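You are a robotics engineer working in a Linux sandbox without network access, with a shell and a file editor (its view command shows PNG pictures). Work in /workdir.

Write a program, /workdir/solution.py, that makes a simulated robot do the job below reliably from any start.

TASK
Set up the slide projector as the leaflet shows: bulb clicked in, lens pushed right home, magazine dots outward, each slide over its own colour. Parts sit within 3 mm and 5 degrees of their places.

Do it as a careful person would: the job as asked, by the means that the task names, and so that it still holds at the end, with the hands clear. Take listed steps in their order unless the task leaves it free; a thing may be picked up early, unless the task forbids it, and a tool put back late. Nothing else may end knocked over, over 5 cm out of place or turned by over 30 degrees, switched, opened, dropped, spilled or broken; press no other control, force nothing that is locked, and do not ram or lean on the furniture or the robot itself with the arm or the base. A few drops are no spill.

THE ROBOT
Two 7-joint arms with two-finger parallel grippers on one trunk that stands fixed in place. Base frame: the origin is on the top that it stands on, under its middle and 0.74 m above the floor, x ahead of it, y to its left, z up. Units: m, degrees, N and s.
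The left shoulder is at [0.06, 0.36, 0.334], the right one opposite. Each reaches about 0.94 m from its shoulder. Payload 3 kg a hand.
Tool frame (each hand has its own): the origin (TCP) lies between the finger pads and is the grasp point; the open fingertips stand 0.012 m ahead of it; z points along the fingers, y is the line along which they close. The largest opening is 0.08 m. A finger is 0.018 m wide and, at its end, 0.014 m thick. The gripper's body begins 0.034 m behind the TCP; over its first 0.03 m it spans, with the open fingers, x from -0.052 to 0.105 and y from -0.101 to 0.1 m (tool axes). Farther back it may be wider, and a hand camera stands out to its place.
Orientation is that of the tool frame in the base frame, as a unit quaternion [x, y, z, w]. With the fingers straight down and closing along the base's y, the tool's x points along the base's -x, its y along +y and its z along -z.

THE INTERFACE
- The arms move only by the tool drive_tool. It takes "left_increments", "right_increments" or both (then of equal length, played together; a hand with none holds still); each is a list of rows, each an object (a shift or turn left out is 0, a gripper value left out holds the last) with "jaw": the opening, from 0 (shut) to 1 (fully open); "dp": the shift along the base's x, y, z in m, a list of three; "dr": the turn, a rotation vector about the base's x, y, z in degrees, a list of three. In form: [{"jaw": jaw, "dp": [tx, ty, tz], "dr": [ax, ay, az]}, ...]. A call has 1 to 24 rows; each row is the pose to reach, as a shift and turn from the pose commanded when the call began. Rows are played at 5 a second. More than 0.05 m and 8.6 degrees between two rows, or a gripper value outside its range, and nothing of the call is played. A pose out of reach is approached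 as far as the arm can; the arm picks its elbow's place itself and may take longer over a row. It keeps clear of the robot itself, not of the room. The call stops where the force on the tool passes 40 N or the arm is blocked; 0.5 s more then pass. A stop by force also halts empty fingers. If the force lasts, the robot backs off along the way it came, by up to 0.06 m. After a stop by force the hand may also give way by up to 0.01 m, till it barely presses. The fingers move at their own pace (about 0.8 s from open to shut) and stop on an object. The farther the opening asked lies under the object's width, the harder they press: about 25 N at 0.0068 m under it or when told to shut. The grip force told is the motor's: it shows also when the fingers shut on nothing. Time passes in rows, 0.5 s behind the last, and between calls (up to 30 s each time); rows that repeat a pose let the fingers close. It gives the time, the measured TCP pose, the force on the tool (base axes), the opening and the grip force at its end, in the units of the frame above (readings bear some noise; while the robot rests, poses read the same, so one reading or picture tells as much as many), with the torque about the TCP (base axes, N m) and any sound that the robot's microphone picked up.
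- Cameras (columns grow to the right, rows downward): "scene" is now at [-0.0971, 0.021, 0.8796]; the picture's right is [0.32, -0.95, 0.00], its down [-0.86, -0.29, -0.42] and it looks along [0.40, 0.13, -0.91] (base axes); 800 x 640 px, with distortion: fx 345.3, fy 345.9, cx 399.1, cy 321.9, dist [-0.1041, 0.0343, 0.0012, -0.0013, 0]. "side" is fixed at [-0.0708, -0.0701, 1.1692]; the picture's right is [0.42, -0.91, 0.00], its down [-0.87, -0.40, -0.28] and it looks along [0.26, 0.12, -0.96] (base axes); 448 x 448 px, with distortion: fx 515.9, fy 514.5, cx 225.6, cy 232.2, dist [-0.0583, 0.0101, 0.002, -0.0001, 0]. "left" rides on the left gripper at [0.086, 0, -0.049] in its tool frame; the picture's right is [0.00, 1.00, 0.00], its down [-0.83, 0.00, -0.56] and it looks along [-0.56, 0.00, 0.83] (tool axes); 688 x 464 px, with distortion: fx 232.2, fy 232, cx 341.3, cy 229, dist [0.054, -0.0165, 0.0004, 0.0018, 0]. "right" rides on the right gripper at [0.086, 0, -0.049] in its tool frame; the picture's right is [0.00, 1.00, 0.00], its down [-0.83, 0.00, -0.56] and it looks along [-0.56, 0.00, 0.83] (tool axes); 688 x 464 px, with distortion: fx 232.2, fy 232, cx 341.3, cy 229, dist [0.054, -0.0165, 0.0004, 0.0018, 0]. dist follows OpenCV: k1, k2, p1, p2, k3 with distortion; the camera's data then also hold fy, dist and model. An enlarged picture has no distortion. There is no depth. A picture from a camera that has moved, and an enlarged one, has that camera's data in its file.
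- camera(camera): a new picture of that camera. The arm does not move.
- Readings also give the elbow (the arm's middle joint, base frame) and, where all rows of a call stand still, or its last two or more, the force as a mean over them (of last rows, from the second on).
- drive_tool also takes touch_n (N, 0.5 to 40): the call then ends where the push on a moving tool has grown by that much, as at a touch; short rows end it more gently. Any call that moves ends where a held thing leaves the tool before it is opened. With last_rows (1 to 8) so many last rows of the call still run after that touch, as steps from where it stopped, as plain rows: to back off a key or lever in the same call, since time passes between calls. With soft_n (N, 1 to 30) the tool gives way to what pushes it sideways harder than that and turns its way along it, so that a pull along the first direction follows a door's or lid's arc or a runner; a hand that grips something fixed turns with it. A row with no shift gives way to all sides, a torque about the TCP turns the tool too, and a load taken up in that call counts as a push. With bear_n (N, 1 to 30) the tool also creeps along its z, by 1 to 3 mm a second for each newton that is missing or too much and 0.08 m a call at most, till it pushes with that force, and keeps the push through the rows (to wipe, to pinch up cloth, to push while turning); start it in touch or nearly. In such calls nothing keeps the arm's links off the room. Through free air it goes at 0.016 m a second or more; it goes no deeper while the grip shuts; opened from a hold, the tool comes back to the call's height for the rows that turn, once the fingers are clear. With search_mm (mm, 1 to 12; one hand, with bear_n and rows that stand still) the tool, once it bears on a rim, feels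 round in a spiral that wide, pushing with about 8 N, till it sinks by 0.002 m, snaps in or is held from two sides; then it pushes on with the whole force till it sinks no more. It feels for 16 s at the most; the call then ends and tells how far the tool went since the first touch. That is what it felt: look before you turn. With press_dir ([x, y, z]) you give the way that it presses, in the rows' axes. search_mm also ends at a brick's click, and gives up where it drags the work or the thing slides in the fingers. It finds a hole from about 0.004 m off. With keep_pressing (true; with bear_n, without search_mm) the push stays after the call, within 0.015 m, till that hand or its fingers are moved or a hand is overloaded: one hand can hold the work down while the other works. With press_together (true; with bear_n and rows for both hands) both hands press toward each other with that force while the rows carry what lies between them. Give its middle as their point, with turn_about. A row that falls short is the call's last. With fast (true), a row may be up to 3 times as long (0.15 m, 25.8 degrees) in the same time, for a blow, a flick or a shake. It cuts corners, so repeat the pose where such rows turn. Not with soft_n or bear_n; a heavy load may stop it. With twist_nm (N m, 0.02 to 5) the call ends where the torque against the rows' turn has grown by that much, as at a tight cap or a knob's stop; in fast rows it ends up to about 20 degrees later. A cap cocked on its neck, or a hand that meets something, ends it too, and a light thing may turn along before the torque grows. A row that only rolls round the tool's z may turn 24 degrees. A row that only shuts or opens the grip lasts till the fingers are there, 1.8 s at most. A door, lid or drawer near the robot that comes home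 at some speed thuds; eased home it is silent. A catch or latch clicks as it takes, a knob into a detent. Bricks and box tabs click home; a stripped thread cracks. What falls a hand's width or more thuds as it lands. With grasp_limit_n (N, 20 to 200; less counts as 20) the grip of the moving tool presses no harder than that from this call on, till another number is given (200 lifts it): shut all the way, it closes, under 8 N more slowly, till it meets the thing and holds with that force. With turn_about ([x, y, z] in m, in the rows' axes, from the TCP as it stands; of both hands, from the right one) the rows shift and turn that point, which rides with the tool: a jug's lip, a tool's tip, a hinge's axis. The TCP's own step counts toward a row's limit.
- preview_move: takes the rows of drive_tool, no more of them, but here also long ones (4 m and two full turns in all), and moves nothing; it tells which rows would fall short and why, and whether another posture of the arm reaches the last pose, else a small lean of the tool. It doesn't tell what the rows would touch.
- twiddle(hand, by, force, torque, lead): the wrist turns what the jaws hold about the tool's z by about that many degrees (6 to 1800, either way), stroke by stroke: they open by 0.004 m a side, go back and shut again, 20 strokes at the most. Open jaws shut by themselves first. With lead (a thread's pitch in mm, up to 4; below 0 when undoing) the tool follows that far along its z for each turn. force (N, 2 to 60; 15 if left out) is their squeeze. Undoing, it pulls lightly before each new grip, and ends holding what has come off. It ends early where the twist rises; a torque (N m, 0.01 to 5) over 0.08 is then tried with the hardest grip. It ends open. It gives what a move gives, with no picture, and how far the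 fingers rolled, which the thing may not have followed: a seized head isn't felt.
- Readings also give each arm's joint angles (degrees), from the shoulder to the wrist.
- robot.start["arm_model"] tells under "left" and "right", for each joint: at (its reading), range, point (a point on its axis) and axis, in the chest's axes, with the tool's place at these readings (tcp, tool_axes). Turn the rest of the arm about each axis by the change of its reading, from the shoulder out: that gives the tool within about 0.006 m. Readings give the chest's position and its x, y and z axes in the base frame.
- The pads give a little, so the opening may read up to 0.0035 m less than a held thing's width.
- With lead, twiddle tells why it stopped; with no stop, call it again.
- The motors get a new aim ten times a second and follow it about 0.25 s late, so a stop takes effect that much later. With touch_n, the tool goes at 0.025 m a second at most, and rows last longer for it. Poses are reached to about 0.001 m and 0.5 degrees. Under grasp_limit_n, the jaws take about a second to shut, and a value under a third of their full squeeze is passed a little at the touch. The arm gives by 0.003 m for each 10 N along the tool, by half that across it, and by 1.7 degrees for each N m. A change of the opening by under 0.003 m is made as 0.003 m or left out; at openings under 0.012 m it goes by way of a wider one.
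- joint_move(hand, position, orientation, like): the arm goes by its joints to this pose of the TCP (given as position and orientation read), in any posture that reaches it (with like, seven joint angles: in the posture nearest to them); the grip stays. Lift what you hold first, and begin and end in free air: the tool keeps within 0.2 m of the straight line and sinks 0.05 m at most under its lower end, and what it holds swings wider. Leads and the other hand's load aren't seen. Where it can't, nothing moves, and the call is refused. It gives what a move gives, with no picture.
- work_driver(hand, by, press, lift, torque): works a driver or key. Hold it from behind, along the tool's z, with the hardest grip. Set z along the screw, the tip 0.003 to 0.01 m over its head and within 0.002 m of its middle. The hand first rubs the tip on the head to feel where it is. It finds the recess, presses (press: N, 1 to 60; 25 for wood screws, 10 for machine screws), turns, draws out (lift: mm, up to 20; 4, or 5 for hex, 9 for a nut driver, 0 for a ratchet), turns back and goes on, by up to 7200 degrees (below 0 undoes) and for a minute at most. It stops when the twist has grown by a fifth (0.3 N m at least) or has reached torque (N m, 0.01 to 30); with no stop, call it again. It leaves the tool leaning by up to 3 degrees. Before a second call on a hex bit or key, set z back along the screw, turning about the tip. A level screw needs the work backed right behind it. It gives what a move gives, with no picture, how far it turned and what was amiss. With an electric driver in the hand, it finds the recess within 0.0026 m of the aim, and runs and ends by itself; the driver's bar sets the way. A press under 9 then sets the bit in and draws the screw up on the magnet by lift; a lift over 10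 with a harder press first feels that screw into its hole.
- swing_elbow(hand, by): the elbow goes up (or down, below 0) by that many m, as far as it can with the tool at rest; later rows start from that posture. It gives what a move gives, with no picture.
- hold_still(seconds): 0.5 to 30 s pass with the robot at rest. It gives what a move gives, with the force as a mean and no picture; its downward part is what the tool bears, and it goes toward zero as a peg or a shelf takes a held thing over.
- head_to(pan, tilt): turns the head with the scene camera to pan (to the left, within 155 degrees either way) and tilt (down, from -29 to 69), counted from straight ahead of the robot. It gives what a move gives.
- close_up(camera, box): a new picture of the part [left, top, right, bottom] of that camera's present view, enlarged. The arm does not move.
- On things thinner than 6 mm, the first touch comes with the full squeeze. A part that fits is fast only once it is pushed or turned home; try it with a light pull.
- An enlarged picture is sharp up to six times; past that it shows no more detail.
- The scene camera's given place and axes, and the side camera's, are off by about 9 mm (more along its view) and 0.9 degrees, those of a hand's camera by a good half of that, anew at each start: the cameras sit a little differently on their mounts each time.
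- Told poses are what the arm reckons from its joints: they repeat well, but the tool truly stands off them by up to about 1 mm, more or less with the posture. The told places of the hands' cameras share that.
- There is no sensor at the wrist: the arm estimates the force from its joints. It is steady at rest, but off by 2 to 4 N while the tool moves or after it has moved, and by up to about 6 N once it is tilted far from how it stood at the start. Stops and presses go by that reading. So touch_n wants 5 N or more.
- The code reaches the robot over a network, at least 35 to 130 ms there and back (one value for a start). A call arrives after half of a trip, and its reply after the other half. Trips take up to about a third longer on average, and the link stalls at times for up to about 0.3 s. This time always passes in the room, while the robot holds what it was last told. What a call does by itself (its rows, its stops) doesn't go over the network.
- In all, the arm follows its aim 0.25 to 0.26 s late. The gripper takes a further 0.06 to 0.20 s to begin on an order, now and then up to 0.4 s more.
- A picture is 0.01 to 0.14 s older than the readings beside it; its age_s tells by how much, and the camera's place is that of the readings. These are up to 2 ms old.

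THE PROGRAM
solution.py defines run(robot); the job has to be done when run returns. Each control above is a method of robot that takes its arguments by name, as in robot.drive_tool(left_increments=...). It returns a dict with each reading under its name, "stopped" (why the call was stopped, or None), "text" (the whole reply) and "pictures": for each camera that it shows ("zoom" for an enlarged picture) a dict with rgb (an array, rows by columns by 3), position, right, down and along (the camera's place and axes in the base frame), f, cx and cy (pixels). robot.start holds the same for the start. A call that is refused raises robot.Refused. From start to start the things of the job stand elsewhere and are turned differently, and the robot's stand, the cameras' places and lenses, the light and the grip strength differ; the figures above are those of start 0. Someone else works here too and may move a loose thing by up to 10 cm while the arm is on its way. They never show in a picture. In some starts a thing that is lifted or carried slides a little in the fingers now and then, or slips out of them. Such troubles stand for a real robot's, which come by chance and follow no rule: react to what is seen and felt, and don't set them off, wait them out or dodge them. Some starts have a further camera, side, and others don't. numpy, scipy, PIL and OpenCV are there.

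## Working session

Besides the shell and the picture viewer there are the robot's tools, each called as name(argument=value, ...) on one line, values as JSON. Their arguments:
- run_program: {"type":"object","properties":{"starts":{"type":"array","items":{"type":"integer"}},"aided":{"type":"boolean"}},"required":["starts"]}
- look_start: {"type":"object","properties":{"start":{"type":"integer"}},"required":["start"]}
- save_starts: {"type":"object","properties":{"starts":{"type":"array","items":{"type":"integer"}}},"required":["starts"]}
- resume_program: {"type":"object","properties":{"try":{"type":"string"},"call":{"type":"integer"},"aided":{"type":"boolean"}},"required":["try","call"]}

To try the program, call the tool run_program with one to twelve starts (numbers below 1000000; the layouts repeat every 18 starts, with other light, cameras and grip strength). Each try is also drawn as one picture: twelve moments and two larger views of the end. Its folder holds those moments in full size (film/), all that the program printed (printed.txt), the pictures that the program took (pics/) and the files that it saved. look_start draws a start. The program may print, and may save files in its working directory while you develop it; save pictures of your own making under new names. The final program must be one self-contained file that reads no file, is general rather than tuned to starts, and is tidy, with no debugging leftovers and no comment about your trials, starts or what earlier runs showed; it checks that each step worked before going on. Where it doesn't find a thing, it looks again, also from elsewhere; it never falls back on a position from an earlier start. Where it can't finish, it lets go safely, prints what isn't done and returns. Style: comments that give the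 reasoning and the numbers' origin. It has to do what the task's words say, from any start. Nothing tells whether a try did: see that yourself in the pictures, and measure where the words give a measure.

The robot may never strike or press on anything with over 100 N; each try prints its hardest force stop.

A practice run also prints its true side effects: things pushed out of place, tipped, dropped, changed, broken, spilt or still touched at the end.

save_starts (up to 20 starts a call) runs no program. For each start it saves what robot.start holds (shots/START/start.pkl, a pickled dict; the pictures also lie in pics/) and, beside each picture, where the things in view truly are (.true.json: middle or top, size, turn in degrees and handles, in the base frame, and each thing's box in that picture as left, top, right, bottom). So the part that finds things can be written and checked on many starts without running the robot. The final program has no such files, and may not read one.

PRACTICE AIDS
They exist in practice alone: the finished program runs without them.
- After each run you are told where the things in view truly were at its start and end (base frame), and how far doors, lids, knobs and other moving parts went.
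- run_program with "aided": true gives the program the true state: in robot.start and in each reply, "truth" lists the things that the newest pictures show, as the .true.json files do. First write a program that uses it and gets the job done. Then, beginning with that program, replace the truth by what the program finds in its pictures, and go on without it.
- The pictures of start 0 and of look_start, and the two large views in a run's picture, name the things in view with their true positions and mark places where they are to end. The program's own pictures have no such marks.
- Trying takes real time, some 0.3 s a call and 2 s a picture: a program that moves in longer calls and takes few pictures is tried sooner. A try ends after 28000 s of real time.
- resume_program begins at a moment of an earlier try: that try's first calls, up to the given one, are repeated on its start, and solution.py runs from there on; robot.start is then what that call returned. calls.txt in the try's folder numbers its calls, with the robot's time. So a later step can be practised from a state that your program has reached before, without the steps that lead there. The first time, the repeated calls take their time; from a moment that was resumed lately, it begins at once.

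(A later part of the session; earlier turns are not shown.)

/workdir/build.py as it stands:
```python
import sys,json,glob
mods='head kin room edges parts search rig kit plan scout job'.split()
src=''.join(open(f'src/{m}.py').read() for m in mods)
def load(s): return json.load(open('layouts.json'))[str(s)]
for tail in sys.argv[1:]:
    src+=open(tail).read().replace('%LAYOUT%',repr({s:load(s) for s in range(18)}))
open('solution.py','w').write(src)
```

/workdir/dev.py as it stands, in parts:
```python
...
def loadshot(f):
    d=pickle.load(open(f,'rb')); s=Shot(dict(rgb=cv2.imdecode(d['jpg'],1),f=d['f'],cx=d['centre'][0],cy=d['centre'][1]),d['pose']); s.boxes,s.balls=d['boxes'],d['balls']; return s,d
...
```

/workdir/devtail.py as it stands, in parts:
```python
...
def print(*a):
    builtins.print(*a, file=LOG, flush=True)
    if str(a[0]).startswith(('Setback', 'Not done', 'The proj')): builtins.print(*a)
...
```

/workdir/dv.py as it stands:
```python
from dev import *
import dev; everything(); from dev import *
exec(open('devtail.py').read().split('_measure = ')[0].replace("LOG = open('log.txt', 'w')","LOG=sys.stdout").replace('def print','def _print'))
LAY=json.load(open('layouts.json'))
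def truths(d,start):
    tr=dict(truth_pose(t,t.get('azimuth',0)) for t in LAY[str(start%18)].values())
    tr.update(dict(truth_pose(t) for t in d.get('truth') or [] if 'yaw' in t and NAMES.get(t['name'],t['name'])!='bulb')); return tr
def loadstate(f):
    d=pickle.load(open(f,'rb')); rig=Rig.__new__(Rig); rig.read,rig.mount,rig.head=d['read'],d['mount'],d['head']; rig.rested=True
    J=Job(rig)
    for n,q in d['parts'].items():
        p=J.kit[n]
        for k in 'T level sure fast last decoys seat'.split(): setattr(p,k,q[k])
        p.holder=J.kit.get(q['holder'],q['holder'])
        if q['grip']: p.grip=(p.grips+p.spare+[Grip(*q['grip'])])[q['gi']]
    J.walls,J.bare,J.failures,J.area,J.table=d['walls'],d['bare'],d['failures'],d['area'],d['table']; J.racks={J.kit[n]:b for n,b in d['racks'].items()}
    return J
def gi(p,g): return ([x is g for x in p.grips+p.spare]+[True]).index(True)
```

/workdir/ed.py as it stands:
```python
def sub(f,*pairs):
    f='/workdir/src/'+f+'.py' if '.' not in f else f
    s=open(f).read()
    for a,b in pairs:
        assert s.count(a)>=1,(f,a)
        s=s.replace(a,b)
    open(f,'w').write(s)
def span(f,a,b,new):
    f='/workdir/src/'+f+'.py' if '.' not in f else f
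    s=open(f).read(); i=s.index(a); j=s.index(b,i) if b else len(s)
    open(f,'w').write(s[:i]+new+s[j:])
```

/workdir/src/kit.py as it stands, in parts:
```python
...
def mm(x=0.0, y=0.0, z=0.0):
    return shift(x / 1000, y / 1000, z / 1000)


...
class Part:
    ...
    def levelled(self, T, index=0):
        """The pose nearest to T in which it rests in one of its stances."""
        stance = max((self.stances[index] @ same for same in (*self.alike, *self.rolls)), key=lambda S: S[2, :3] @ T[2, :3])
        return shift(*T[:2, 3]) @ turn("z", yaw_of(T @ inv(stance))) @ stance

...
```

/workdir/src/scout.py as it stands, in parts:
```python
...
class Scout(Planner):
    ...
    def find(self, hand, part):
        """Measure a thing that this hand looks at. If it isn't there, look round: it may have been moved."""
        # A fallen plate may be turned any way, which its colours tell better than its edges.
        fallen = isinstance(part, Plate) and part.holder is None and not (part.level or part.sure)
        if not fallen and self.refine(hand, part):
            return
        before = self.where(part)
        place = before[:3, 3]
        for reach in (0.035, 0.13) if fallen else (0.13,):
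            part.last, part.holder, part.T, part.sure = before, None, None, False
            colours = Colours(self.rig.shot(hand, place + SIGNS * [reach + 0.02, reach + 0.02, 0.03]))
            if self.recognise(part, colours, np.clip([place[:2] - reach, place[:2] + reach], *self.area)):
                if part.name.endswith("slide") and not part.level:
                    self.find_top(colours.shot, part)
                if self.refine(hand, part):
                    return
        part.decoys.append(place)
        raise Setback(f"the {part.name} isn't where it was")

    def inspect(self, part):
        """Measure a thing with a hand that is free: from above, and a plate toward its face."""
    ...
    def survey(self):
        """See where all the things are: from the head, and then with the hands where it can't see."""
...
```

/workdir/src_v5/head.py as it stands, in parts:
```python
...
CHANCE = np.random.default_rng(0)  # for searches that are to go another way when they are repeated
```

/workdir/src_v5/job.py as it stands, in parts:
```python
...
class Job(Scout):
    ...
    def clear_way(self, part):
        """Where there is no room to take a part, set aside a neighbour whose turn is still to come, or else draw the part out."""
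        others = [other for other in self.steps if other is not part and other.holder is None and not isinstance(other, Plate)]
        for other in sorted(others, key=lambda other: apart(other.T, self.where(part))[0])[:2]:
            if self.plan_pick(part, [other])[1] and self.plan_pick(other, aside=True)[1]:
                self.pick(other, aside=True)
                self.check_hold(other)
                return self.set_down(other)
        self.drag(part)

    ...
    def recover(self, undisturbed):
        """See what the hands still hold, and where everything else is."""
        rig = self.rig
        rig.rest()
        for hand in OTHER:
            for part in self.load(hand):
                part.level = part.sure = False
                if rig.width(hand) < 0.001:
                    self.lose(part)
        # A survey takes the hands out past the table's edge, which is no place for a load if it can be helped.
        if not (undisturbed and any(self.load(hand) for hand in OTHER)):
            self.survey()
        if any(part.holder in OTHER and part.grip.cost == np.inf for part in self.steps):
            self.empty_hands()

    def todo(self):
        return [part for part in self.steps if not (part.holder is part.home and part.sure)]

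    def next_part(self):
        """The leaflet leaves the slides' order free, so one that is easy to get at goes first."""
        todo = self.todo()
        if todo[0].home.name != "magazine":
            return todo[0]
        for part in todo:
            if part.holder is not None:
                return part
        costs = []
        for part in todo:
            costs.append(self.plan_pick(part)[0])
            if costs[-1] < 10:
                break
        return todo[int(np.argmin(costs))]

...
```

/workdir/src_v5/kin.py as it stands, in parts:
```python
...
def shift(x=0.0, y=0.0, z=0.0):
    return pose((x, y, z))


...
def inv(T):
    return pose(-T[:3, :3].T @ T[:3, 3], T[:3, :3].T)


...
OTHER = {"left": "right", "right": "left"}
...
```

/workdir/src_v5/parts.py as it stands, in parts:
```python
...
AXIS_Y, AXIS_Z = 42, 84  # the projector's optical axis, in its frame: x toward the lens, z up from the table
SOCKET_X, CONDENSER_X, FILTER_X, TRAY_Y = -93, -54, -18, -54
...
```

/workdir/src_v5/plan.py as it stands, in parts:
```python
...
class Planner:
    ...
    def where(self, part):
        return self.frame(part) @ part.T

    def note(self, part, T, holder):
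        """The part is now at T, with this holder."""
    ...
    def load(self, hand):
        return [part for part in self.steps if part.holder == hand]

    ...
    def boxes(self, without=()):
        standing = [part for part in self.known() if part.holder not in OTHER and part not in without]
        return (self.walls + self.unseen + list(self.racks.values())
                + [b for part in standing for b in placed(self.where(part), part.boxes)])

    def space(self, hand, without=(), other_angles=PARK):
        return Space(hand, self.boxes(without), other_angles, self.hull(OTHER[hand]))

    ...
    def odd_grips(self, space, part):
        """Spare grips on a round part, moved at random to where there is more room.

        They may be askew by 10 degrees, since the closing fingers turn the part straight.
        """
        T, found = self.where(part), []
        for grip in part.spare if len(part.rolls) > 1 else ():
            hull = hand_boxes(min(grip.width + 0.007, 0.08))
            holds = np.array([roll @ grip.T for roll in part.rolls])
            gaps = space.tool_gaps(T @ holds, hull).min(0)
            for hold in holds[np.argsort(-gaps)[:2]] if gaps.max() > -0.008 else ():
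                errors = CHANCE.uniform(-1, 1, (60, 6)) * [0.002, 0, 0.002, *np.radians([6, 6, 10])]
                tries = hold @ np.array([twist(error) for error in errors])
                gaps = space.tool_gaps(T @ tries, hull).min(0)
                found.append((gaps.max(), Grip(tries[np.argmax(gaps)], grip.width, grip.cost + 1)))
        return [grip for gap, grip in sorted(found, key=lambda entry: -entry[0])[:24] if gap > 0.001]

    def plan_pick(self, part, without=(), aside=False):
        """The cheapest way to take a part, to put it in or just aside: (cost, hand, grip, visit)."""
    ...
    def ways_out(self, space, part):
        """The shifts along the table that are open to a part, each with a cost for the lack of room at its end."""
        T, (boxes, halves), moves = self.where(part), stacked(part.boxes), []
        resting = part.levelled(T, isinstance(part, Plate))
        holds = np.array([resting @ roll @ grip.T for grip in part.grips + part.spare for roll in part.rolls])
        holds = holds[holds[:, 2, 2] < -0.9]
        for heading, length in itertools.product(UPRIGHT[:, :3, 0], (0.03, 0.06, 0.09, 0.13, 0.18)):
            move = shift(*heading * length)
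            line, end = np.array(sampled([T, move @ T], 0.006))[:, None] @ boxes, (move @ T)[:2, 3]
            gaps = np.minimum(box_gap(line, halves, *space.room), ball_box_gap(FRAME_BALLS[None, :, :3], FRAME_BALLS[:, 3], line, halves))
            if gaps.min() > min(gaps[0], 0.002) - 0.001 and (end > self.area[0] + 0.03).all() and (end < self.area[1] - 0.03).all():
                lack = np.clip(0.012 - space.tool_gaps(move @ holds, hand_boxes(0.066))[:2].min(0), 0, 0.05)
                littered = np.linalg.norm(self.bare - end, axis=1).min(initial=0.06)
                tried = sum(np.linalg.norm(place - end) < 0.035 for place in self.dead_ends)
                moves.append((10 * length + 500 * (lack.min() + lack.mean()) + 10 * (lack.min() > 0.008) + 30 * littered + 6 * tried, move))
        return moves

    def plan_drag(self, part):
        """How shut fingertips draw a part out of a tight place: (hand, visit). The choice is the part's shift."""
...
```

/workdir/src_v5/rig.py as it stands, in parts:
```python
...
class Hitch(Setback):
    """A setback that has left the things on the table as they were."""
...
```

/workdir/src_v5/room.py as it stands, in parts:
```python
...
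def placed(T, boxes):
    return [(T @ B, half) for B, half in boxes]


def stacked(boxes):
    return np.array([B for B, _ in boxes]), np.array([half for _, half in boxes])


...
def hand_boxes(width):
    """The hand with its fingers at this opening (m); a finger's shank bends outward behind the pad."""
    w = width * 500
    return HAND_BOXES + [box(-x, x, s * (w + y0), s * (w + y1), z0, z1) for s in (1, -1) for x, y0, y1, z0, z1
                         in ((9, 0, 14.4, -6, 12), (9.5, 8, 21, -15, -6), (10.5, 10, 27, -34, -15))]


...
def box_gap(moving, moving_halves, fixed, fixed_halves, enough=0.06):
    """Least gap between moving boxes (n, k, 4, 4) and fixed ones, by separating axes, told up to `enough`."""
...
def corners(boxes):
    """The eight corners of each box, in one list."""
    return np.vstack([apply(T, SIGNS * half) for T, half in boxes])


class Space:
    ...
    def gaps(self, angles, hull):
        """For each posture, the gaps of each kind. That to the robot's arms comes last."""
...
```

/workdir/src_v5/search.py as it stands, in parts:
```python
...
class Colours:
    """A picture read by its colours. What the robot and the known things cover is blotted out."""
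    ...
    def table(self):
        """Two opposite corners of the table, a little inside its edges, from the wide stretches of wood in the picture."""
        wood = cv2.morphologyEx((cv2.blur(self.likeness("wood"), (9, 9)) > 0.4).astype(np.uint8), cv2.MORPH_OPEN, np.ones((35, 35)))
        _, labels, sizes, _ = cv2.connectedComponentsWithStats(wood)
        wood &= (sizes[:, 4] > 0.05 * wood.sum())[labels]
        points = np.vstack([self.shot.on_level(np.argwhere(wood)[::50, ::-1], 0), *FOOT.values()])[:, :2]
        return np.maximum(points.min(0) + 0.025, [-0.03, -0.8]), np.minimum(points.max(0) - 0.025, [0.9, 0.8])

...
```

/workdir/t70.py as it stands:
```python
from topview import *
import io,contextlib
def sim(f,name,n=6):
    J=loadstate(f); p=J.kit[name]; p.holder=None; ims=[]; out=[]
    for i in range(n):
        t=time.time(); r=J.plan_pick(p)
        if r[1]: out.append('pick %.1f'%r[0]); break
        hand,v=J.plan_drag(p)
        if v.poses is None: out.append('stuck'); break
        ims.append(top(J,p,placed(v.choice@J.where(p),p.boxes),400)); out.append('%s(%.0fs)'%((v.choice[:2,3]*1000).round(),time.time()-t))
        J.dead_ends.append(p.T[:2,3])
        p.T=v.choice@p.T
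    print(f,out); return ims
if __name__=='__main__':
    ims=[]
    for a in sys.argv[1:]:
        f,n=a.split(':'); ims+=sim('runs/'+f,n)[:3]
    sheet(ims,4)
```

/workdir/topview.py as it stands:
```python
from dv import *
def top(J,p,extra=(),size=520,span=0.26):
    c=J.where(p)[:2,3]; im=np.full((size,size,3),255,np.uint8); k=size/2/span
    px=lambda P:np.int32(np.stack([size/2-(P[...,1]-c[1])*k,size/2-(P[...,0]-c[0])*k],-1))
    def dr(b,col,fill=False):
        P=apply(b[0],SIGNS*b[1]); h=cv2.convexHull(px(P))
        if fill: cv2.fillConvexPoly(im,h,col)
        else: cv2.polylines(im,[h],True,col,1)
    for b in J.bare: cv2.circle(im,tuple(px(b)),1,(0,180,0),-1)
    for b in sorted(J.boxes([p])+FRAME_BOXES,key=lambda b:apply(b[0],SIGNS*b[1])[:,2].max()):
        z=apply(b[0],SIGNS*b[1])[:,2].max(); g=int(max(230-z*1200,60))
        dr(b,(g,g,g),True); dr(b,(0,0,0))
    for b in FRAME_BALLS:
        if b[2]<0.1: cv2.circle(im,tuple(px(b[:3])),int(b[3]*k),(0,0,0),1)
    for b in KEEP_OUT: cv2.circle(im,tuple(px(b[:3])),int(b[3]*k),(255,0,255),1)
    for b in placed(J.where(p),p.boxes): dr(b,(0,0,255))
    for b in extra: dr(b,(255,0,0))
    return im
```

```bash
cd /workdir; cat > t76.py <<'E'
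from dv import *
import glob
ims=[]
for f in sorted(glob.glob('runs/05[0-6]_*/o000.pkl')+glob.glob('runs/04[0-6]_*/o000.pkl')):
    shot,d=loadshot(f); a=Colours(shot).table()
    s=int(f.split('start')[1].split('/')[0])
    print(s%18,f[5:17],np.round(a,3).ravel())
E
OMP_NUM_THREADS=1 timeout 550 python3 t76.py | sort -n | awk '{printf "%s   ", $0; if (NR%2==0) print ""}'
```

```text
0 044_start216 [-0.03  -0.524  0.701  0.8  ]   0 045_start234 [-0.03  -0.522  0.693  0.8  ]   
0 050_start252 [-0.03  -0.526  0.696  0.8  ]   0 051_start414 [-0.03  -0.523  0.69   0.8  ]   
0 053_start234 [-0.03  -0.523  0.693  0.8  ]   1 044_start217 [-0.013 -0.674  0.746  0.676]   
1 045_start235 [-0.03  -0.674  0.741  0.671]   1 050_start253 [-0.03  -0.677  0.749  0.679]   
1 055_start235 [-0.03  -0.674  0.74   0.674]   1 056_start415 [-0.03  -0.677  0.744  0.672]   
2 042_start200 [-0.006 -0.476  0.749  0.8  ]   2 046_start236 [-0.03  -0.474  0.74   0.8  ]   
2 050_start254 [-0.03  -0.473  0.742  0.8  ]   2 056_start416 [-0.019 -0.473  0.739  0.8  ]   
3 044_start219 [-0.025 -0.574  0.744  0.778]   3 045_start237 [-0.03  -0.575  0.749  0.781]   
3 050_start255 [-0.024 -0.575  0.747  0.777]   3 054_start237 [-0.03  -0.575  0.749  0.782]   
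3 056_start417 [-0.03  -0.573  0.744  0.777]   4 044_start220 [-0.03  -0.625  0.696  0.731]   
4 045_start238 [-0.03  -0.624  0.696  0.735]   4 051_start400 [-0.03  -0.62   0.694  0.733]   
5 044_start221 [-0.03  -0.672  0.74   0.676]   5 046_start239 [-0.03  -0.677  0.749  0.681]   
5 051_start401 [-0.03  -0.677  0.742  0.675]   6 044_start222 [-0.03  -0.8    0.741  0.474]   
6 045_start240 [-0.03  -0.8    0.743  0.474]   6 051_start402 [-0.03  -0.8    0.745  0.477]   
6 052_start240 [-0.03  -0.8    0.743  0.474]   7 042_start205 [-0.03  -0.575  0.644  0.777]   
7 045_start241 [-0.03  -0.574  0.642  0.776]   7 051_start403 [-0.03  -0.575  0.643  0.777]   
8 044_start224 [-0.03  -0.475  0.737  0.8  ]   8 046_start242 [-0.026 -0.477  0.745  0.8  ]   
8 051_start404 [-0.03  -0.475  0.743  0.8  ]   9 042_start207 [-0.03  -0.672  0.739  0.676]   
9 046_start243 [-0.03  -0.674  0.743  0.677]   9 051_start405 [-0.03  -0.674  0.741  0.675]   
10 042_start208 [-0.03  -0.522  0.741  0.8  ]   10 044_start226 [-0.027 -0.524  0.74   0.8  ]   
10 051_start406 [-0.03  -0.526  0.749  0.8  ]   11 042_start209 [-0.03  -0.475  0.749  0.8  ]   
11 046_start245 [-0.03  -0.474  0.761  0.8  ]   12 042_start210 [-0.03  -0.665  0.735  0.672]   
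12 046_start246 [-0.03  -0.678  0.743  0.672]   12 056_start426 [-0.03  -0.674  0.739  0.671]   
13 042_start211 [-0.03  -0.777  0.745  0.571]   13 056_start427 [-0.03  -0.769  0.742  0.574]   
14 042_start212 [-0.03  -0.625  0.693  0.73 ]   14 056_start428 [-0.03  -0.631  0.701  0.724]   
15 042_start213 [-0.025 -0.58   0.752  0.776]   16 044_start232 [-0.03  -0.524  0.692  0.8  ]   
16 050_start250 [-0.03  -0.526  0.697  0.8  ]   16 051_start412 [-0.03  -0.525  0.697  0.8  ]   
17 044_start233 [-0.012 -0.679  0.749  0.674]   17 050_start251 [-0.03  -0.675  0.746  0.677]   
```

```bash
cd /workdir; R=runs/056_start426; ls $R/s*.pkl | head -12; python3 mont.py v/a.png 2 640 $R/f126_red_slide.jpg $R/f128_yellow_slide.jpg; sed -n 97,174p src/room.py
```

```text
runs/056_start426/s003.pkl
runs/056_start426/s017.pkl
runs/056_start426/s042.pkl
runs/056_start426/s084.pkl
runs/056_start426/s089.pkl
runs/056_start426/s100.pkl
runs/056_start426/s117.pkl
runs/056_start426/s120.pkl
runs/056_start426/s138.pkl
runs/056_start426/s154.pkl
runs/056_start426/s155.pkl
runs/056_start426/s156.pkl
    if len(n):
        t, a, b = offset[n, k, m], fixed_halves[m], moving_halves[k]
        C = fixed[m, :3, :3].transpose(0, 2, 1) @ moving[n, k, :3, :3]
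        A = np.abs(C)
        best = np.maximum((np.abs(t) - a - np.einsum("pij,pj->pi", A, b)).max(1),
                          (np.abs(np.einsum("pi,pij->pj", t, C)) - b - np.einsum("pi,pij->pj", a, A)).max(1))
        i1, i2 = [1, 2, 0], [2, 0, 1]
        across = (np.abs(t[:, i2, None] * C[:, i1] - t[:, i1, None] * C[:, i2])
                  - a[:, i1, None] * A[:, i2] - a[:, i2, None] * A[:, i1]
                  - b[:, None, i1] * A[:, :, i2] - b[:, None, i2] * A[:, :, i1])
        length = np.sqrt(np.maximum(1 - C ** 2, 1e-9))
        best = np.maximum(best, np.where(length > 0.1, across / length, -1).max((1, 2)))
        np.minimum.at(gap, n, best)
    return gap


def corners(boxes):
    """The eight corners of each box, in one list."""
    return np.vstack([apply(T, SIGNS * half) for T, half in boxes])


class Space:
    """The room, the robot's frame and the resting arm, as one moving arm meets them."""

    def __init__(self, hand, boxes, other_angles, other_boxes):
        self.hand = hand
        self.room = stacked(FRAME_BOXES + list(boxes))
        frames = link_frames(OTHER[hand], other_angles)
        self.fixed = np.vstack([FRAME_BALLS, np.column_stack([arm_balls(frames)[0], BALLS[:, 3]])])
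        self.other_tool = stacked(placed(frames[0, 7], other_boxes))

    def tool_gaps(self, tools, hull):
        """For the hand's boxes at tool poses (n, 4, 4): the gaps to the room's things, to the robot's stand and to the table."""
        boxes, halves = stacked(hull)
        boxes = tools[:, None] @ boxes
        low = (boxes[..., 2, 3] - (np.abs(boxes[..., 2, :3]) * halves).sum(-1)).min(1)
        stand = ball_box_gap(FRAME_BALLS[None, :, :3], FRAME_BALLS[:, 3], boxes, halves)
        for some, more in ((np.s_[:2], 0.012), (np.s_[2:len(HAND_BOXES)], 0)):
            stand = np.minimum(stand, ball_box_gap(KEEP_OUT[None, :, :3], KEEP_OUT[:, 3] + more, boxes[:, some], halves[some]))
        return np.array([box_gap(boxes, halves, *self.room), stand, low])

    def link_gaps(self, angles, hull):
        """Gap of the links to the room, and of the arm and hand to the robot's two arms."""
        frames = link_frames(self.hand, angles)
        centres, radii = arm_balls(frames), BALLS[:, 3]
        boxes, halves = stacked(hull)
        boxes = frames[:, 7, None] @ boxes
        far, inner, fore = BALL_LINK >= 2, BALL_LINK <= 3, BALL_LINK == 4
        outer = np.arange(len(BALLS)) >= np.argmax(fore) + 3  # the forearm's root always lies near the upper arm
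        room = np.minimum(ball_box_gap(centres[:, far], radii[far], self.room[0][None], self.room[1]),
                          (centres[:, far, 2] - radii[far]).min(1))
        own = np.concatenate([centres, np.broadcast_to(radii[:, None], centres.shape[:2] + (1,))], -1)
        other = self.fixed[len(FRAME_BALLS):]
        robot = np.min([ball_gap(centres[:, far], radii[far], self.fixed),
                        ball_gap(centres[:, outer], radii[outer], own[:, BALL_LINK <= 1]),
                        ball_box_gap(centres[:, far], radii[far], self.other_tool[0][None], self.other_tool[1]),
                        ball_box_gap(other[None, :, :3], other[:, 3], boxes, halves),
                        ball_box_gap(centres[:, inner], radii[inner], boxes, halves),
                        # The hand's corner may come near the forearm beside it; the joints' ranges allow for that.
                        ball_box_gap(centres[:, fore], radii[fore], boxes, halves) + 0.015], 0)
        return room, robot

    def gaps(self, angles, hull):
        """For each posture, the gaps of each kind. That to the robot's arms comes last."""
        room, robot = self.link_gaps(angles, hull)
        tools = link_frames(self.hand, angles)[:, 7]
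        boxes, halves = stacked(hull)
        fence = np.minimum(tools[:, 0, 3] + 0.12, 0.78 - tools[:, 2, 3])  # behind the table and up by the head, nothing has been seen
        return np.array([room, fence, *self.tool_gaps(tools, hull),
                         np.minimum(robot, box_gap(tools[:, None] @ boxes, halves, *self.other_tool))])

    def best_posture(self, ways, hull, near=None, limit=np.inf):
        """The cheapest of several ways for the tool, and the posture to begin it in: (cost, index, angles).

        A way is (cost, tool poses). A posture costs for its twist, for joints near their limits and for narrow
        gaps, all along the way. The index is None if no way costs less than the limit.
        """
        found = []
```

View /workdir/v/a.png

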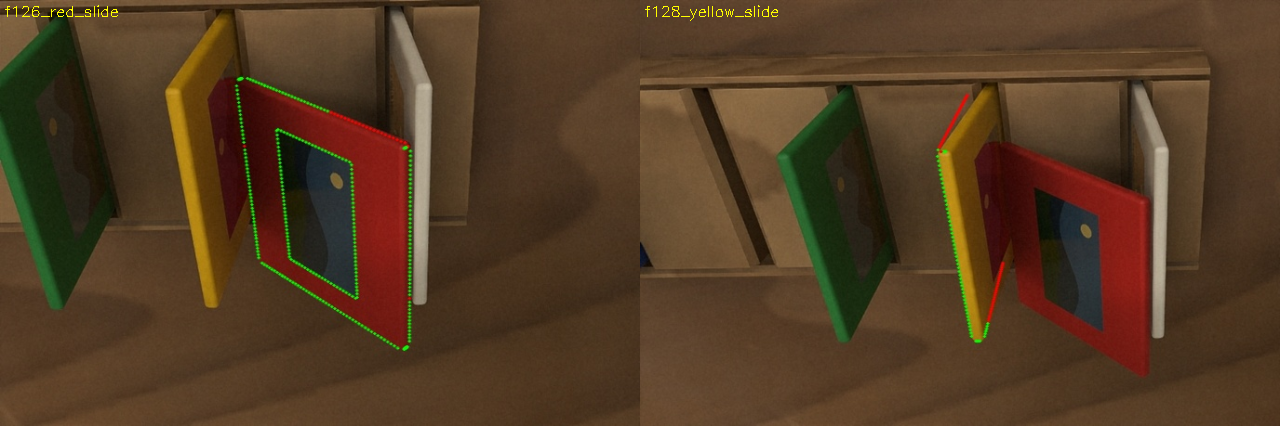

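```bash
cd /workdir; cat > e9.py <<'E'
from ed import *
sub('job',
('''        others = [other for other in self.steps if other is not part and other.holder is None and not isinstance(other, Plate)]
''','''        if self.next_part() is not part:
            raise Hitch(f"the {part.name} has to wait for room")
        others = [other for other in self.steps if other is not part and other.holder is None and not isinstance(other, Plate)]
'''),
('''            costs.append(self.plan_pick(part)[0])
''','''            costs.append(min(self.plan_pick(part)[0], 1000 + part.level))  # with no room for any, a fallen one is to blame
'''),
('''            self.survey()
        if any(part.holder in OTHER''','''            self.survey()
            # The head may be wrong about what has fallen, which would spoil the plans for the parts before it.
            for part in self.todo()[1:]:
                if part.holder is None and part.last is not None and not (part.level or part.sure):
                    self.inspect(part)
        if any(part.holder in OTHER'''))
sub('scout',
('''        before = self.where(part)
        place = before[:3, 3]
''','''        before = self.where(part)
        place, last = before[:3, 3], before if part.sure or part.level or part.last is None else part.last
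'''),
('''        part.decoys.append(place)
''','''        part.last = last  # a guess that didn't hold tells nothing of where it may be
        part.decoys.append(place)
'''))
sub('plan',
('''        resting = part.levelled(T, isinstance(part, Plate))
''','''        if self.racks and box_gap((T @ boxes)[None], halves, *stacked(self.racks.values()))[0] < -0.008:
            return []  # it would take the rack along
        resting = shift(z=max(corners(placed(T, part.boxes))[:, 2].min(), 0)) @ part.levelled(T, isinstance(part, Plate))
'''),
('(0.03, 0.06, 0.09, 0.13, 0.18)','(0.012, 0.03, 0.06, 0.09, 0.13, 0.18)'),
('''        """Spare grips on a round part, moved at random to where there is more room.
''','''        """Spare grips on a round part or a plate, moved at random to where there is more room.
'''),
('''        T, found = self.where(part), []
        for grip in part.spare if len(part.rolls) > 1 else ():
''','''        T, found, plate = self.where(part), [], isinstance(part, Plate)
        most = [0.007, 0, 0, 0, 0, np.radians(8)] if plate else [0.002, 0, 0.002, *np.radians([6, 6, 10])]
        for grip in part.spare if plate or len(part.rolls) > 1 else ():
'''),
('''                errors = CHANCE.uniform(-1, 1, (60, 6)) * [0.002, 0, 0.002, *np.radians([6, 6, 10])]
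''','''                errors = CHANCE.uniform(-1, 1, (60, 6)) * most
'''))
E
python3 e9.py; grep -n "def stacked" -A4 src/room.py; OMP_NUM_THREADS=1 timeout 550 python3 t70.py 056_start427/s034.pkl:condenser; cat > t77.py <<'E'
from topview import *
J=loadstate('runs/056_start427/s034.pkl'); p=J.kit['condenser']; p.T=pickle.load(open('runs/056_start427/f029_condenser.pkl','rb'))['T']
t=time.time(); r=J.plan_pick(p); print(r[:2], time.time()-t)
J=loadstate('runs/056_start426/s120.pkl'); p=J.kit['red slide']; p.holder=None; p.level=False; p.T=pickle.load(open('runs/056_start426/f126_red_slide.pkl','rb'))['T']
J.note(p,p.T,None)
for gone in ([],['blue slide','green slide'],['yellow slide']):
    for n in gone: J.kit[n].T=None
    for q in J.steps[6:]:
        if q.T is not None:
            t=time.time(); r=J.plan_pick(q); print(gone,q.name,r[:2], round(time.time()-t))
print(J.plan_drag(p)[1].cost)
E
OMP_NUM_THREADS=1 timeout 500 python3 t77.py
```

```text
14:def stacked(boxes):
15-    return np.array([B for B, _ in boxes]), np.array([half for _, half in boxes])
16-
17-
18-def chain(*balls):
runs/056_start427/s034.pkl ['stuck']
(inf, None) 0.26847410202026367
[] red slide (np.float64(32.517667212837814), 'left') 3
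[] white slide (inf, None) 0
[] blue slide (np.float64(12.592076049263117), 'right') 2
[] yellow slide (np.float64(10.670505291082558), 'left') 2
[] green slide (np.float64(9.598992789785896), 'left') 3
['blue slide', 'green slide'] red slide (np.float64(32.517667212837814), 'left') 3
['blue slide', 'green slide'] white slide (inf, None) 0
['blue slide', 'green slide'] yellow slide (np.float64(10.670505291082558), 'left') 2
['yellow slide'] red slide (np.float64(30.751802666244377), 'left') 3
['yellow slide'] white slide (inf, None) 0
3.658439942863511Traceback (most recent call last):
  File "/workdir/t70.py", line 18, in <module>
    sheet(ims,4)
    ~~~~~^^^^^^^
  File "/workdir/dev.py", line 15, in sheet
    h=max(i.shape[0] for i in ims);w=max(i.shape[1] for i in ims)
ValueError: max() iterable argument is empty
```

```bash
cd /workdir; cat > t77.py <<'E'
from topview import *
J=loadstate('runs/056_start427/s034.pkl'); p=J.kit['condenser']
for T in (pickle.load(open('runs/056_start427/f029_condenser.pkl','rb'))['T'],p.T):
    p.T=T; P=J.where(J.kit['projector']); L=inv(P)@T; print((L[:3,3]*1000).round(1), L[:3,:3].round(2))
    room=J.boxes([p]); res=[]
    for g in p.spare:
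        tool=T@g.T
        if tool[2,2]>-0.3: continue
        hb=hand_boxes(g.width+0.007); B,H=stacked(hb)
        G=np.array([[box_gap((tool@B[i:i+1])[None],H[i:i+1],*stacked([b]))[0] for b in room] for i in range(len(B))])
        i,j=np.unravel_index(G.argmin(),G.shape)
        res.append((G.min(),i,((inv(P)@room[j][0])[:3,3]*1000).round(),((inv(P)@tool)[:3,3]*1000).round(),(inv(P)@tool)[:3,1].round(1)))
    for r in sorted(res,key=lambda r:-r[0])[:8:2]: print(r)
print(CONDENSER_X,FILTER_X,SOCKET_X,AXIS_Y)
E
OMP_NUM_THREADS=1 timeout 500 python3 t77.py; sed -n 1,75p src/parts.py
```

```text
[-40.6  37.8  77.5] [[ 0.   -0.   -1.  ]
 [ 0.57  0.82 -0.  ]
 [ 0.82 -0.57  0.  ]]
(np.float64(-0.008644981325355022), np.int64(5), array([-55.,  42.,  54.]), array([-36.,  44.,  86.]), array([-0. ,  0.8, -0.6]))
(np.float64(-0.008664145492709953), np.int64(8), array([-55.,  42.,  54.]), array([-41.,  42.,  84.]), array([ 0. , -0.8,  0.6]))
(np.float64(-0.008693956419706522), np.int64(8), array([-55.,  42.,  54.]), array([-27.,  42.,  84.]), array([ 0. , -0.8,  0.6]))
(np.float64(-0.010106120592410487), np.int64(8), array([-18.,  67.,  71.]), array([-22.,  44.,  86.]), array([ 0. , -0.8,  0.6]))
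[-19.6  37.7  76.8] [[-0.05 -0.07 -1.  ]
 [ 0.57  0.82 -0.08]
 [ 0.82 -0.57  0.  ]]
(np.float64(-0.00960749860562018), np.int64(5), array([-55.,  42.,  54.]), array([-30.,  43.,  85.]), array([-0.1,  0.8, -0.6]))
(np.float64(-0.009617407785009628), np.int64(8), array([-55.,  42.,  54.]), array([-34.,  41.,  83.]), array([ 0.1, -0.8,  0.6]))
(np.float64(-0.009648236343110145), np.int64(5), array([-55.,  42.,  54.]), array([-6., 43., 83.]), array([-0.1,  0.8, -0.6]))
(np.float64(-0.009973353380758533), np.int64(5), array([-18.,  67.,  71.]), array([-20.,  42.,  83.]), array([-0.1,  0.8, -0.6]))
-54 -18 -93 42


# ---------------------------------------------------------------- the parts
# All sizes are in mm. They were measured by fitting these edge models to enlarged pictures.
X, Y, Z = np.eye(3)
O = np.zeros(3)
DARK, WARM, COOL = (-1, 0, 0), (0, 1, 0), (0, -1, 0)  # tones, against the wood


def fingers_shape(width):
    """The fingers' clearest lines as the hand's own camera sees them, in the tool frame."""
    s = Shape(0.7)
    for side in (1, -1):
        for a, b in (((9, 9.3, -5), (9, 9.3, 7)), ((9, 14.26, -5), (9, 14.15, 7)), ((9, 1.5, 9.5), (9, 12.5, 9.5)),
                     ((-9, 1.5, -5.4), (-9, 6.5, -5.4)), ((8, 7.96, -6), (-8, 7.96, -6)),
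                     ((9.2, 16.08, -7), (9.2, 24.5, -20)), ((9.2, 8.58, -7), (9.2, 15.4, -18)),
                     ((-9.2, 8.6, -7), (-9.2, 14.5, -18))):
            s.line(*((np.array([a, b]) + Y * width * 500) * [1, side, 1]), X, X)
    return s


def feet_shape():
    """The outline of the arms' foot plates on the table, as the head's camera sees it."""
    outline = [(72, 0), (69, 20), (60.5, 37.5), (48, 52.5), (34.5, 62.5), (24, 69.5), (15, 83), (9, 90), (3, 94), (-5, 94),
               (-135, 68), (-146, 51), (-152, 33), (-154.5, 15), (-154.5, -15), (-152, -33), (-146, -51), (-135, -70)]
    s = Shape(3.0)
    for foot in FOOT.values():
        points = [foot * 1000 + [x, -y * np.sign(foot[1]), 0] for x, y in outline]
            s.line(a, b, Z, Z)
    return s


AXIS_Y, AXIS_Z = 42, 84  # the projector's optical axis, in its frame: x toward the lens, z up from the table
SOCKET_X, CONDENSER_X, FILTER_X, TRAY_Y = -93, -54, -18, -54
PITCH = 22  # of the magazine's slots and dots
WINDOW = (17.3, 11.5)  # half the width and height of a slide's picture


def projector_shape():
    s = Shape()
    s.block(-125, 125, -95, 95, -10, 50, 6)
    s.block(-113, 3, AXIS_Y - 36, AXIS_Y + 36, 47, 58.2, 2.5)
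    s.block(-113, 3, AXIS_Y - 36, AXIS_Y + 36, 50, 51, outline=True)
    socket = np.array([SOCKET_X, AXIS_Y, 0])
    s.drum(socket, "z", 13, 58, 70, hides=False)
    s.drum(socket, "z", 13, 58, 66.5, rims=(False, False), flanks=False)
    s.ring(socket, "z", 8.2, 70, (0, 1), (-1, 1))
    for side in (1, -1):
        for x, half in ((CONDENSER_X, 8.4), (FILTER_X, 5.9)):
            back = [(30.5, 58), (30.5, 83.8), (28.6, 83.8), (26.4, 80.4), (26.4, 58)]
            s.bar([(AXIS_Y + side * y, z) for y, z in back], x - half, x + half, "yzx")
            for way in (1, -1):
                cheek = [(0, 58), (0, 83.8), (0.8, 83.8), (3, 80.4), (3, 58)]
                s.bar([(x + way * (half - d), z) for d, z in cheek], AXIS_Y + side * 20.2, AXIS_Y + side * 26.4, "xzy")
        wall = [(0, 50), (0, 59), (2.2, 59), (4.1, 56.6), (4.1, 50)]
        s.bar([(side * (64 - d), z) for d, z in wall], TRAY_Y - 34.2, TRAY_Y + 34.2, "xzy")
        s.bar([(TRAY_Y + side * (34.2 - d), z) for d, z in wall], -60, 60, "yzx", ends=False)
    s.block(14, 36, AXIS_Y - 34, AXIS_Y + 34, 45, 118, 3)
    s.block(13.7, 15, AXIS_Y - 17, AXIS_Y + 17, 72, 96)
    barrel = np.array([0, AXIS_Y, AXIS_Z])
    s.drum(barrel, "x", 24.5, 36, 78, rims=(False, True), hides=False)
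    s.drum(barrel, "x", 24.5, 36, 73.5, rims=(False, False), flanks=False)
    s.ring(barrel, "x", 20.5, 78, (0, 1), (-1, 1))
    s.ring(barrel, "x", 18.5, 76, (-1, 1), (-1, 0))
    # Only what shows whether or not the parts are in.
    s.paint("enamel", 75, 117, -87, 5, 50, 50)
    s.paint("enamel", -117, -75, -87, -5, 50, 50)
    s.paint("enamel", 10, 117, 87, 87, 50, 50)
    for way in (1, -1):
        s.paint("not enamel", way * 150, way * 150, -80, 0, 25, 25)
        s.paint("not enamel", 10, 110, way * 120, way * 120, 25, 25)
    return s
```

```bash
cd /workdir; cat > e9.py <<'E'
from ed import *
sub('plan',
('''        resting = shift(z=max(corners(placed(T, part.boxes))[:, 2].min(), 0)) @ part.levelled(T, isinstance(part, Plate))
''','''        # On the table it comes to lie flat; on top of something it stays as it is, and may scrape over that.
        aloft = corners(placed(T, part.boxes))[:, 2].min() > 0.045
        resting, scrape = (T, 0.004) if aloft else (part.levelled(T, isinstance(part, Plate)), 0.001)
'''),
('''        holds = holds[holds[:, 2, 2] < -0.9]
''','''        holds = holds[holds[:, 2, 2] < min(holds[:, 2, 2].min() + 0.25, -0.7) if aloft else holds[:, 2, 2] < -0.9]
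'''),
('min(gaps[0], 0.002) - 0.001 and','min(gaps[0], 0.002) - scrape and'))
sub('plan',('''        holds = holds[holds[:, 2, 2] < min(holds[:, 2, 2].min() + 0.25, -0.7) if aloft else holds[:, 2, 2] < -0.9]
''','''        holds = holds[holds[:, 2, 2] < holds[:, 2, 2].min() + (0.25 if aloft else 0.1)]
'''))
E
python3 e9.py; OMP_NUM_THREADS=1 timeout 550 python3 t70.py 056_start427/s034.pkl:condenser 2>&1 | head -3
cat > t77.py <<'E'
from topview import *
J=loadstate('runs/056_start427/s034.pkl'); p=J.kit['condenser']; P=J.where(J.kit['projector']); T0=p.T
for dx in (-6,-9,-12,-15,-18):
    p.T=P@mm(dx)@inv(P)@T0; print(dx,J.plan_pick(p)[:2])
p.T=T0
for c,m in sorted(J.ways_out(J.space('left',[p]),p),key=lambda x:x[0])[:6]: print(round(c,1),(P[:3,:3].T@m[:3,3]*1000).round())
E
OMP_NUM_THREADS=1 timeout 500 python3 t77.py
```

```text
runs/056_start427/s034.pkl ['[-6. 10.](13s)', '[ -3. -12.](15s)', '[  90. -156.](18s)', 'pick 6.8']
-6 (inf, None)
-9 (inf, None)
-12 (inf, None)
-15 (inf, None)
-18 (inf, None)
34.4 [10.  6. -0.]
35.3 [-12.   3.  -0.]
35.5 [12.  3. -0.]
35.8 [11. -6.  0.]
36.7 [-12.  -0.  -0.]
36.8 [12. -3.  0.]
```

```bash
cd /workdir; cat mkdrop.sh; ./mkdrop.sh "{'bulb':1,'condenser':1,'heat filter':1,'cover':1,'lens':1,'magazine':1,'red slide':1,'white slide':1,'blue slide':1}" "[]"; python3 -c "import ast;ast.parse(open('solution.py').read())"
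```

```text
#!/bin/bash
# usage: mkdrop.sh "{'cover':2}" "['cover']"
sed "s/%DROPS%/$1/; s/%ONLY%/$2/" dropper.py > /tmp/dropper_now.py && python3 build.py devtail.py /tmp/dropper_now.py
```

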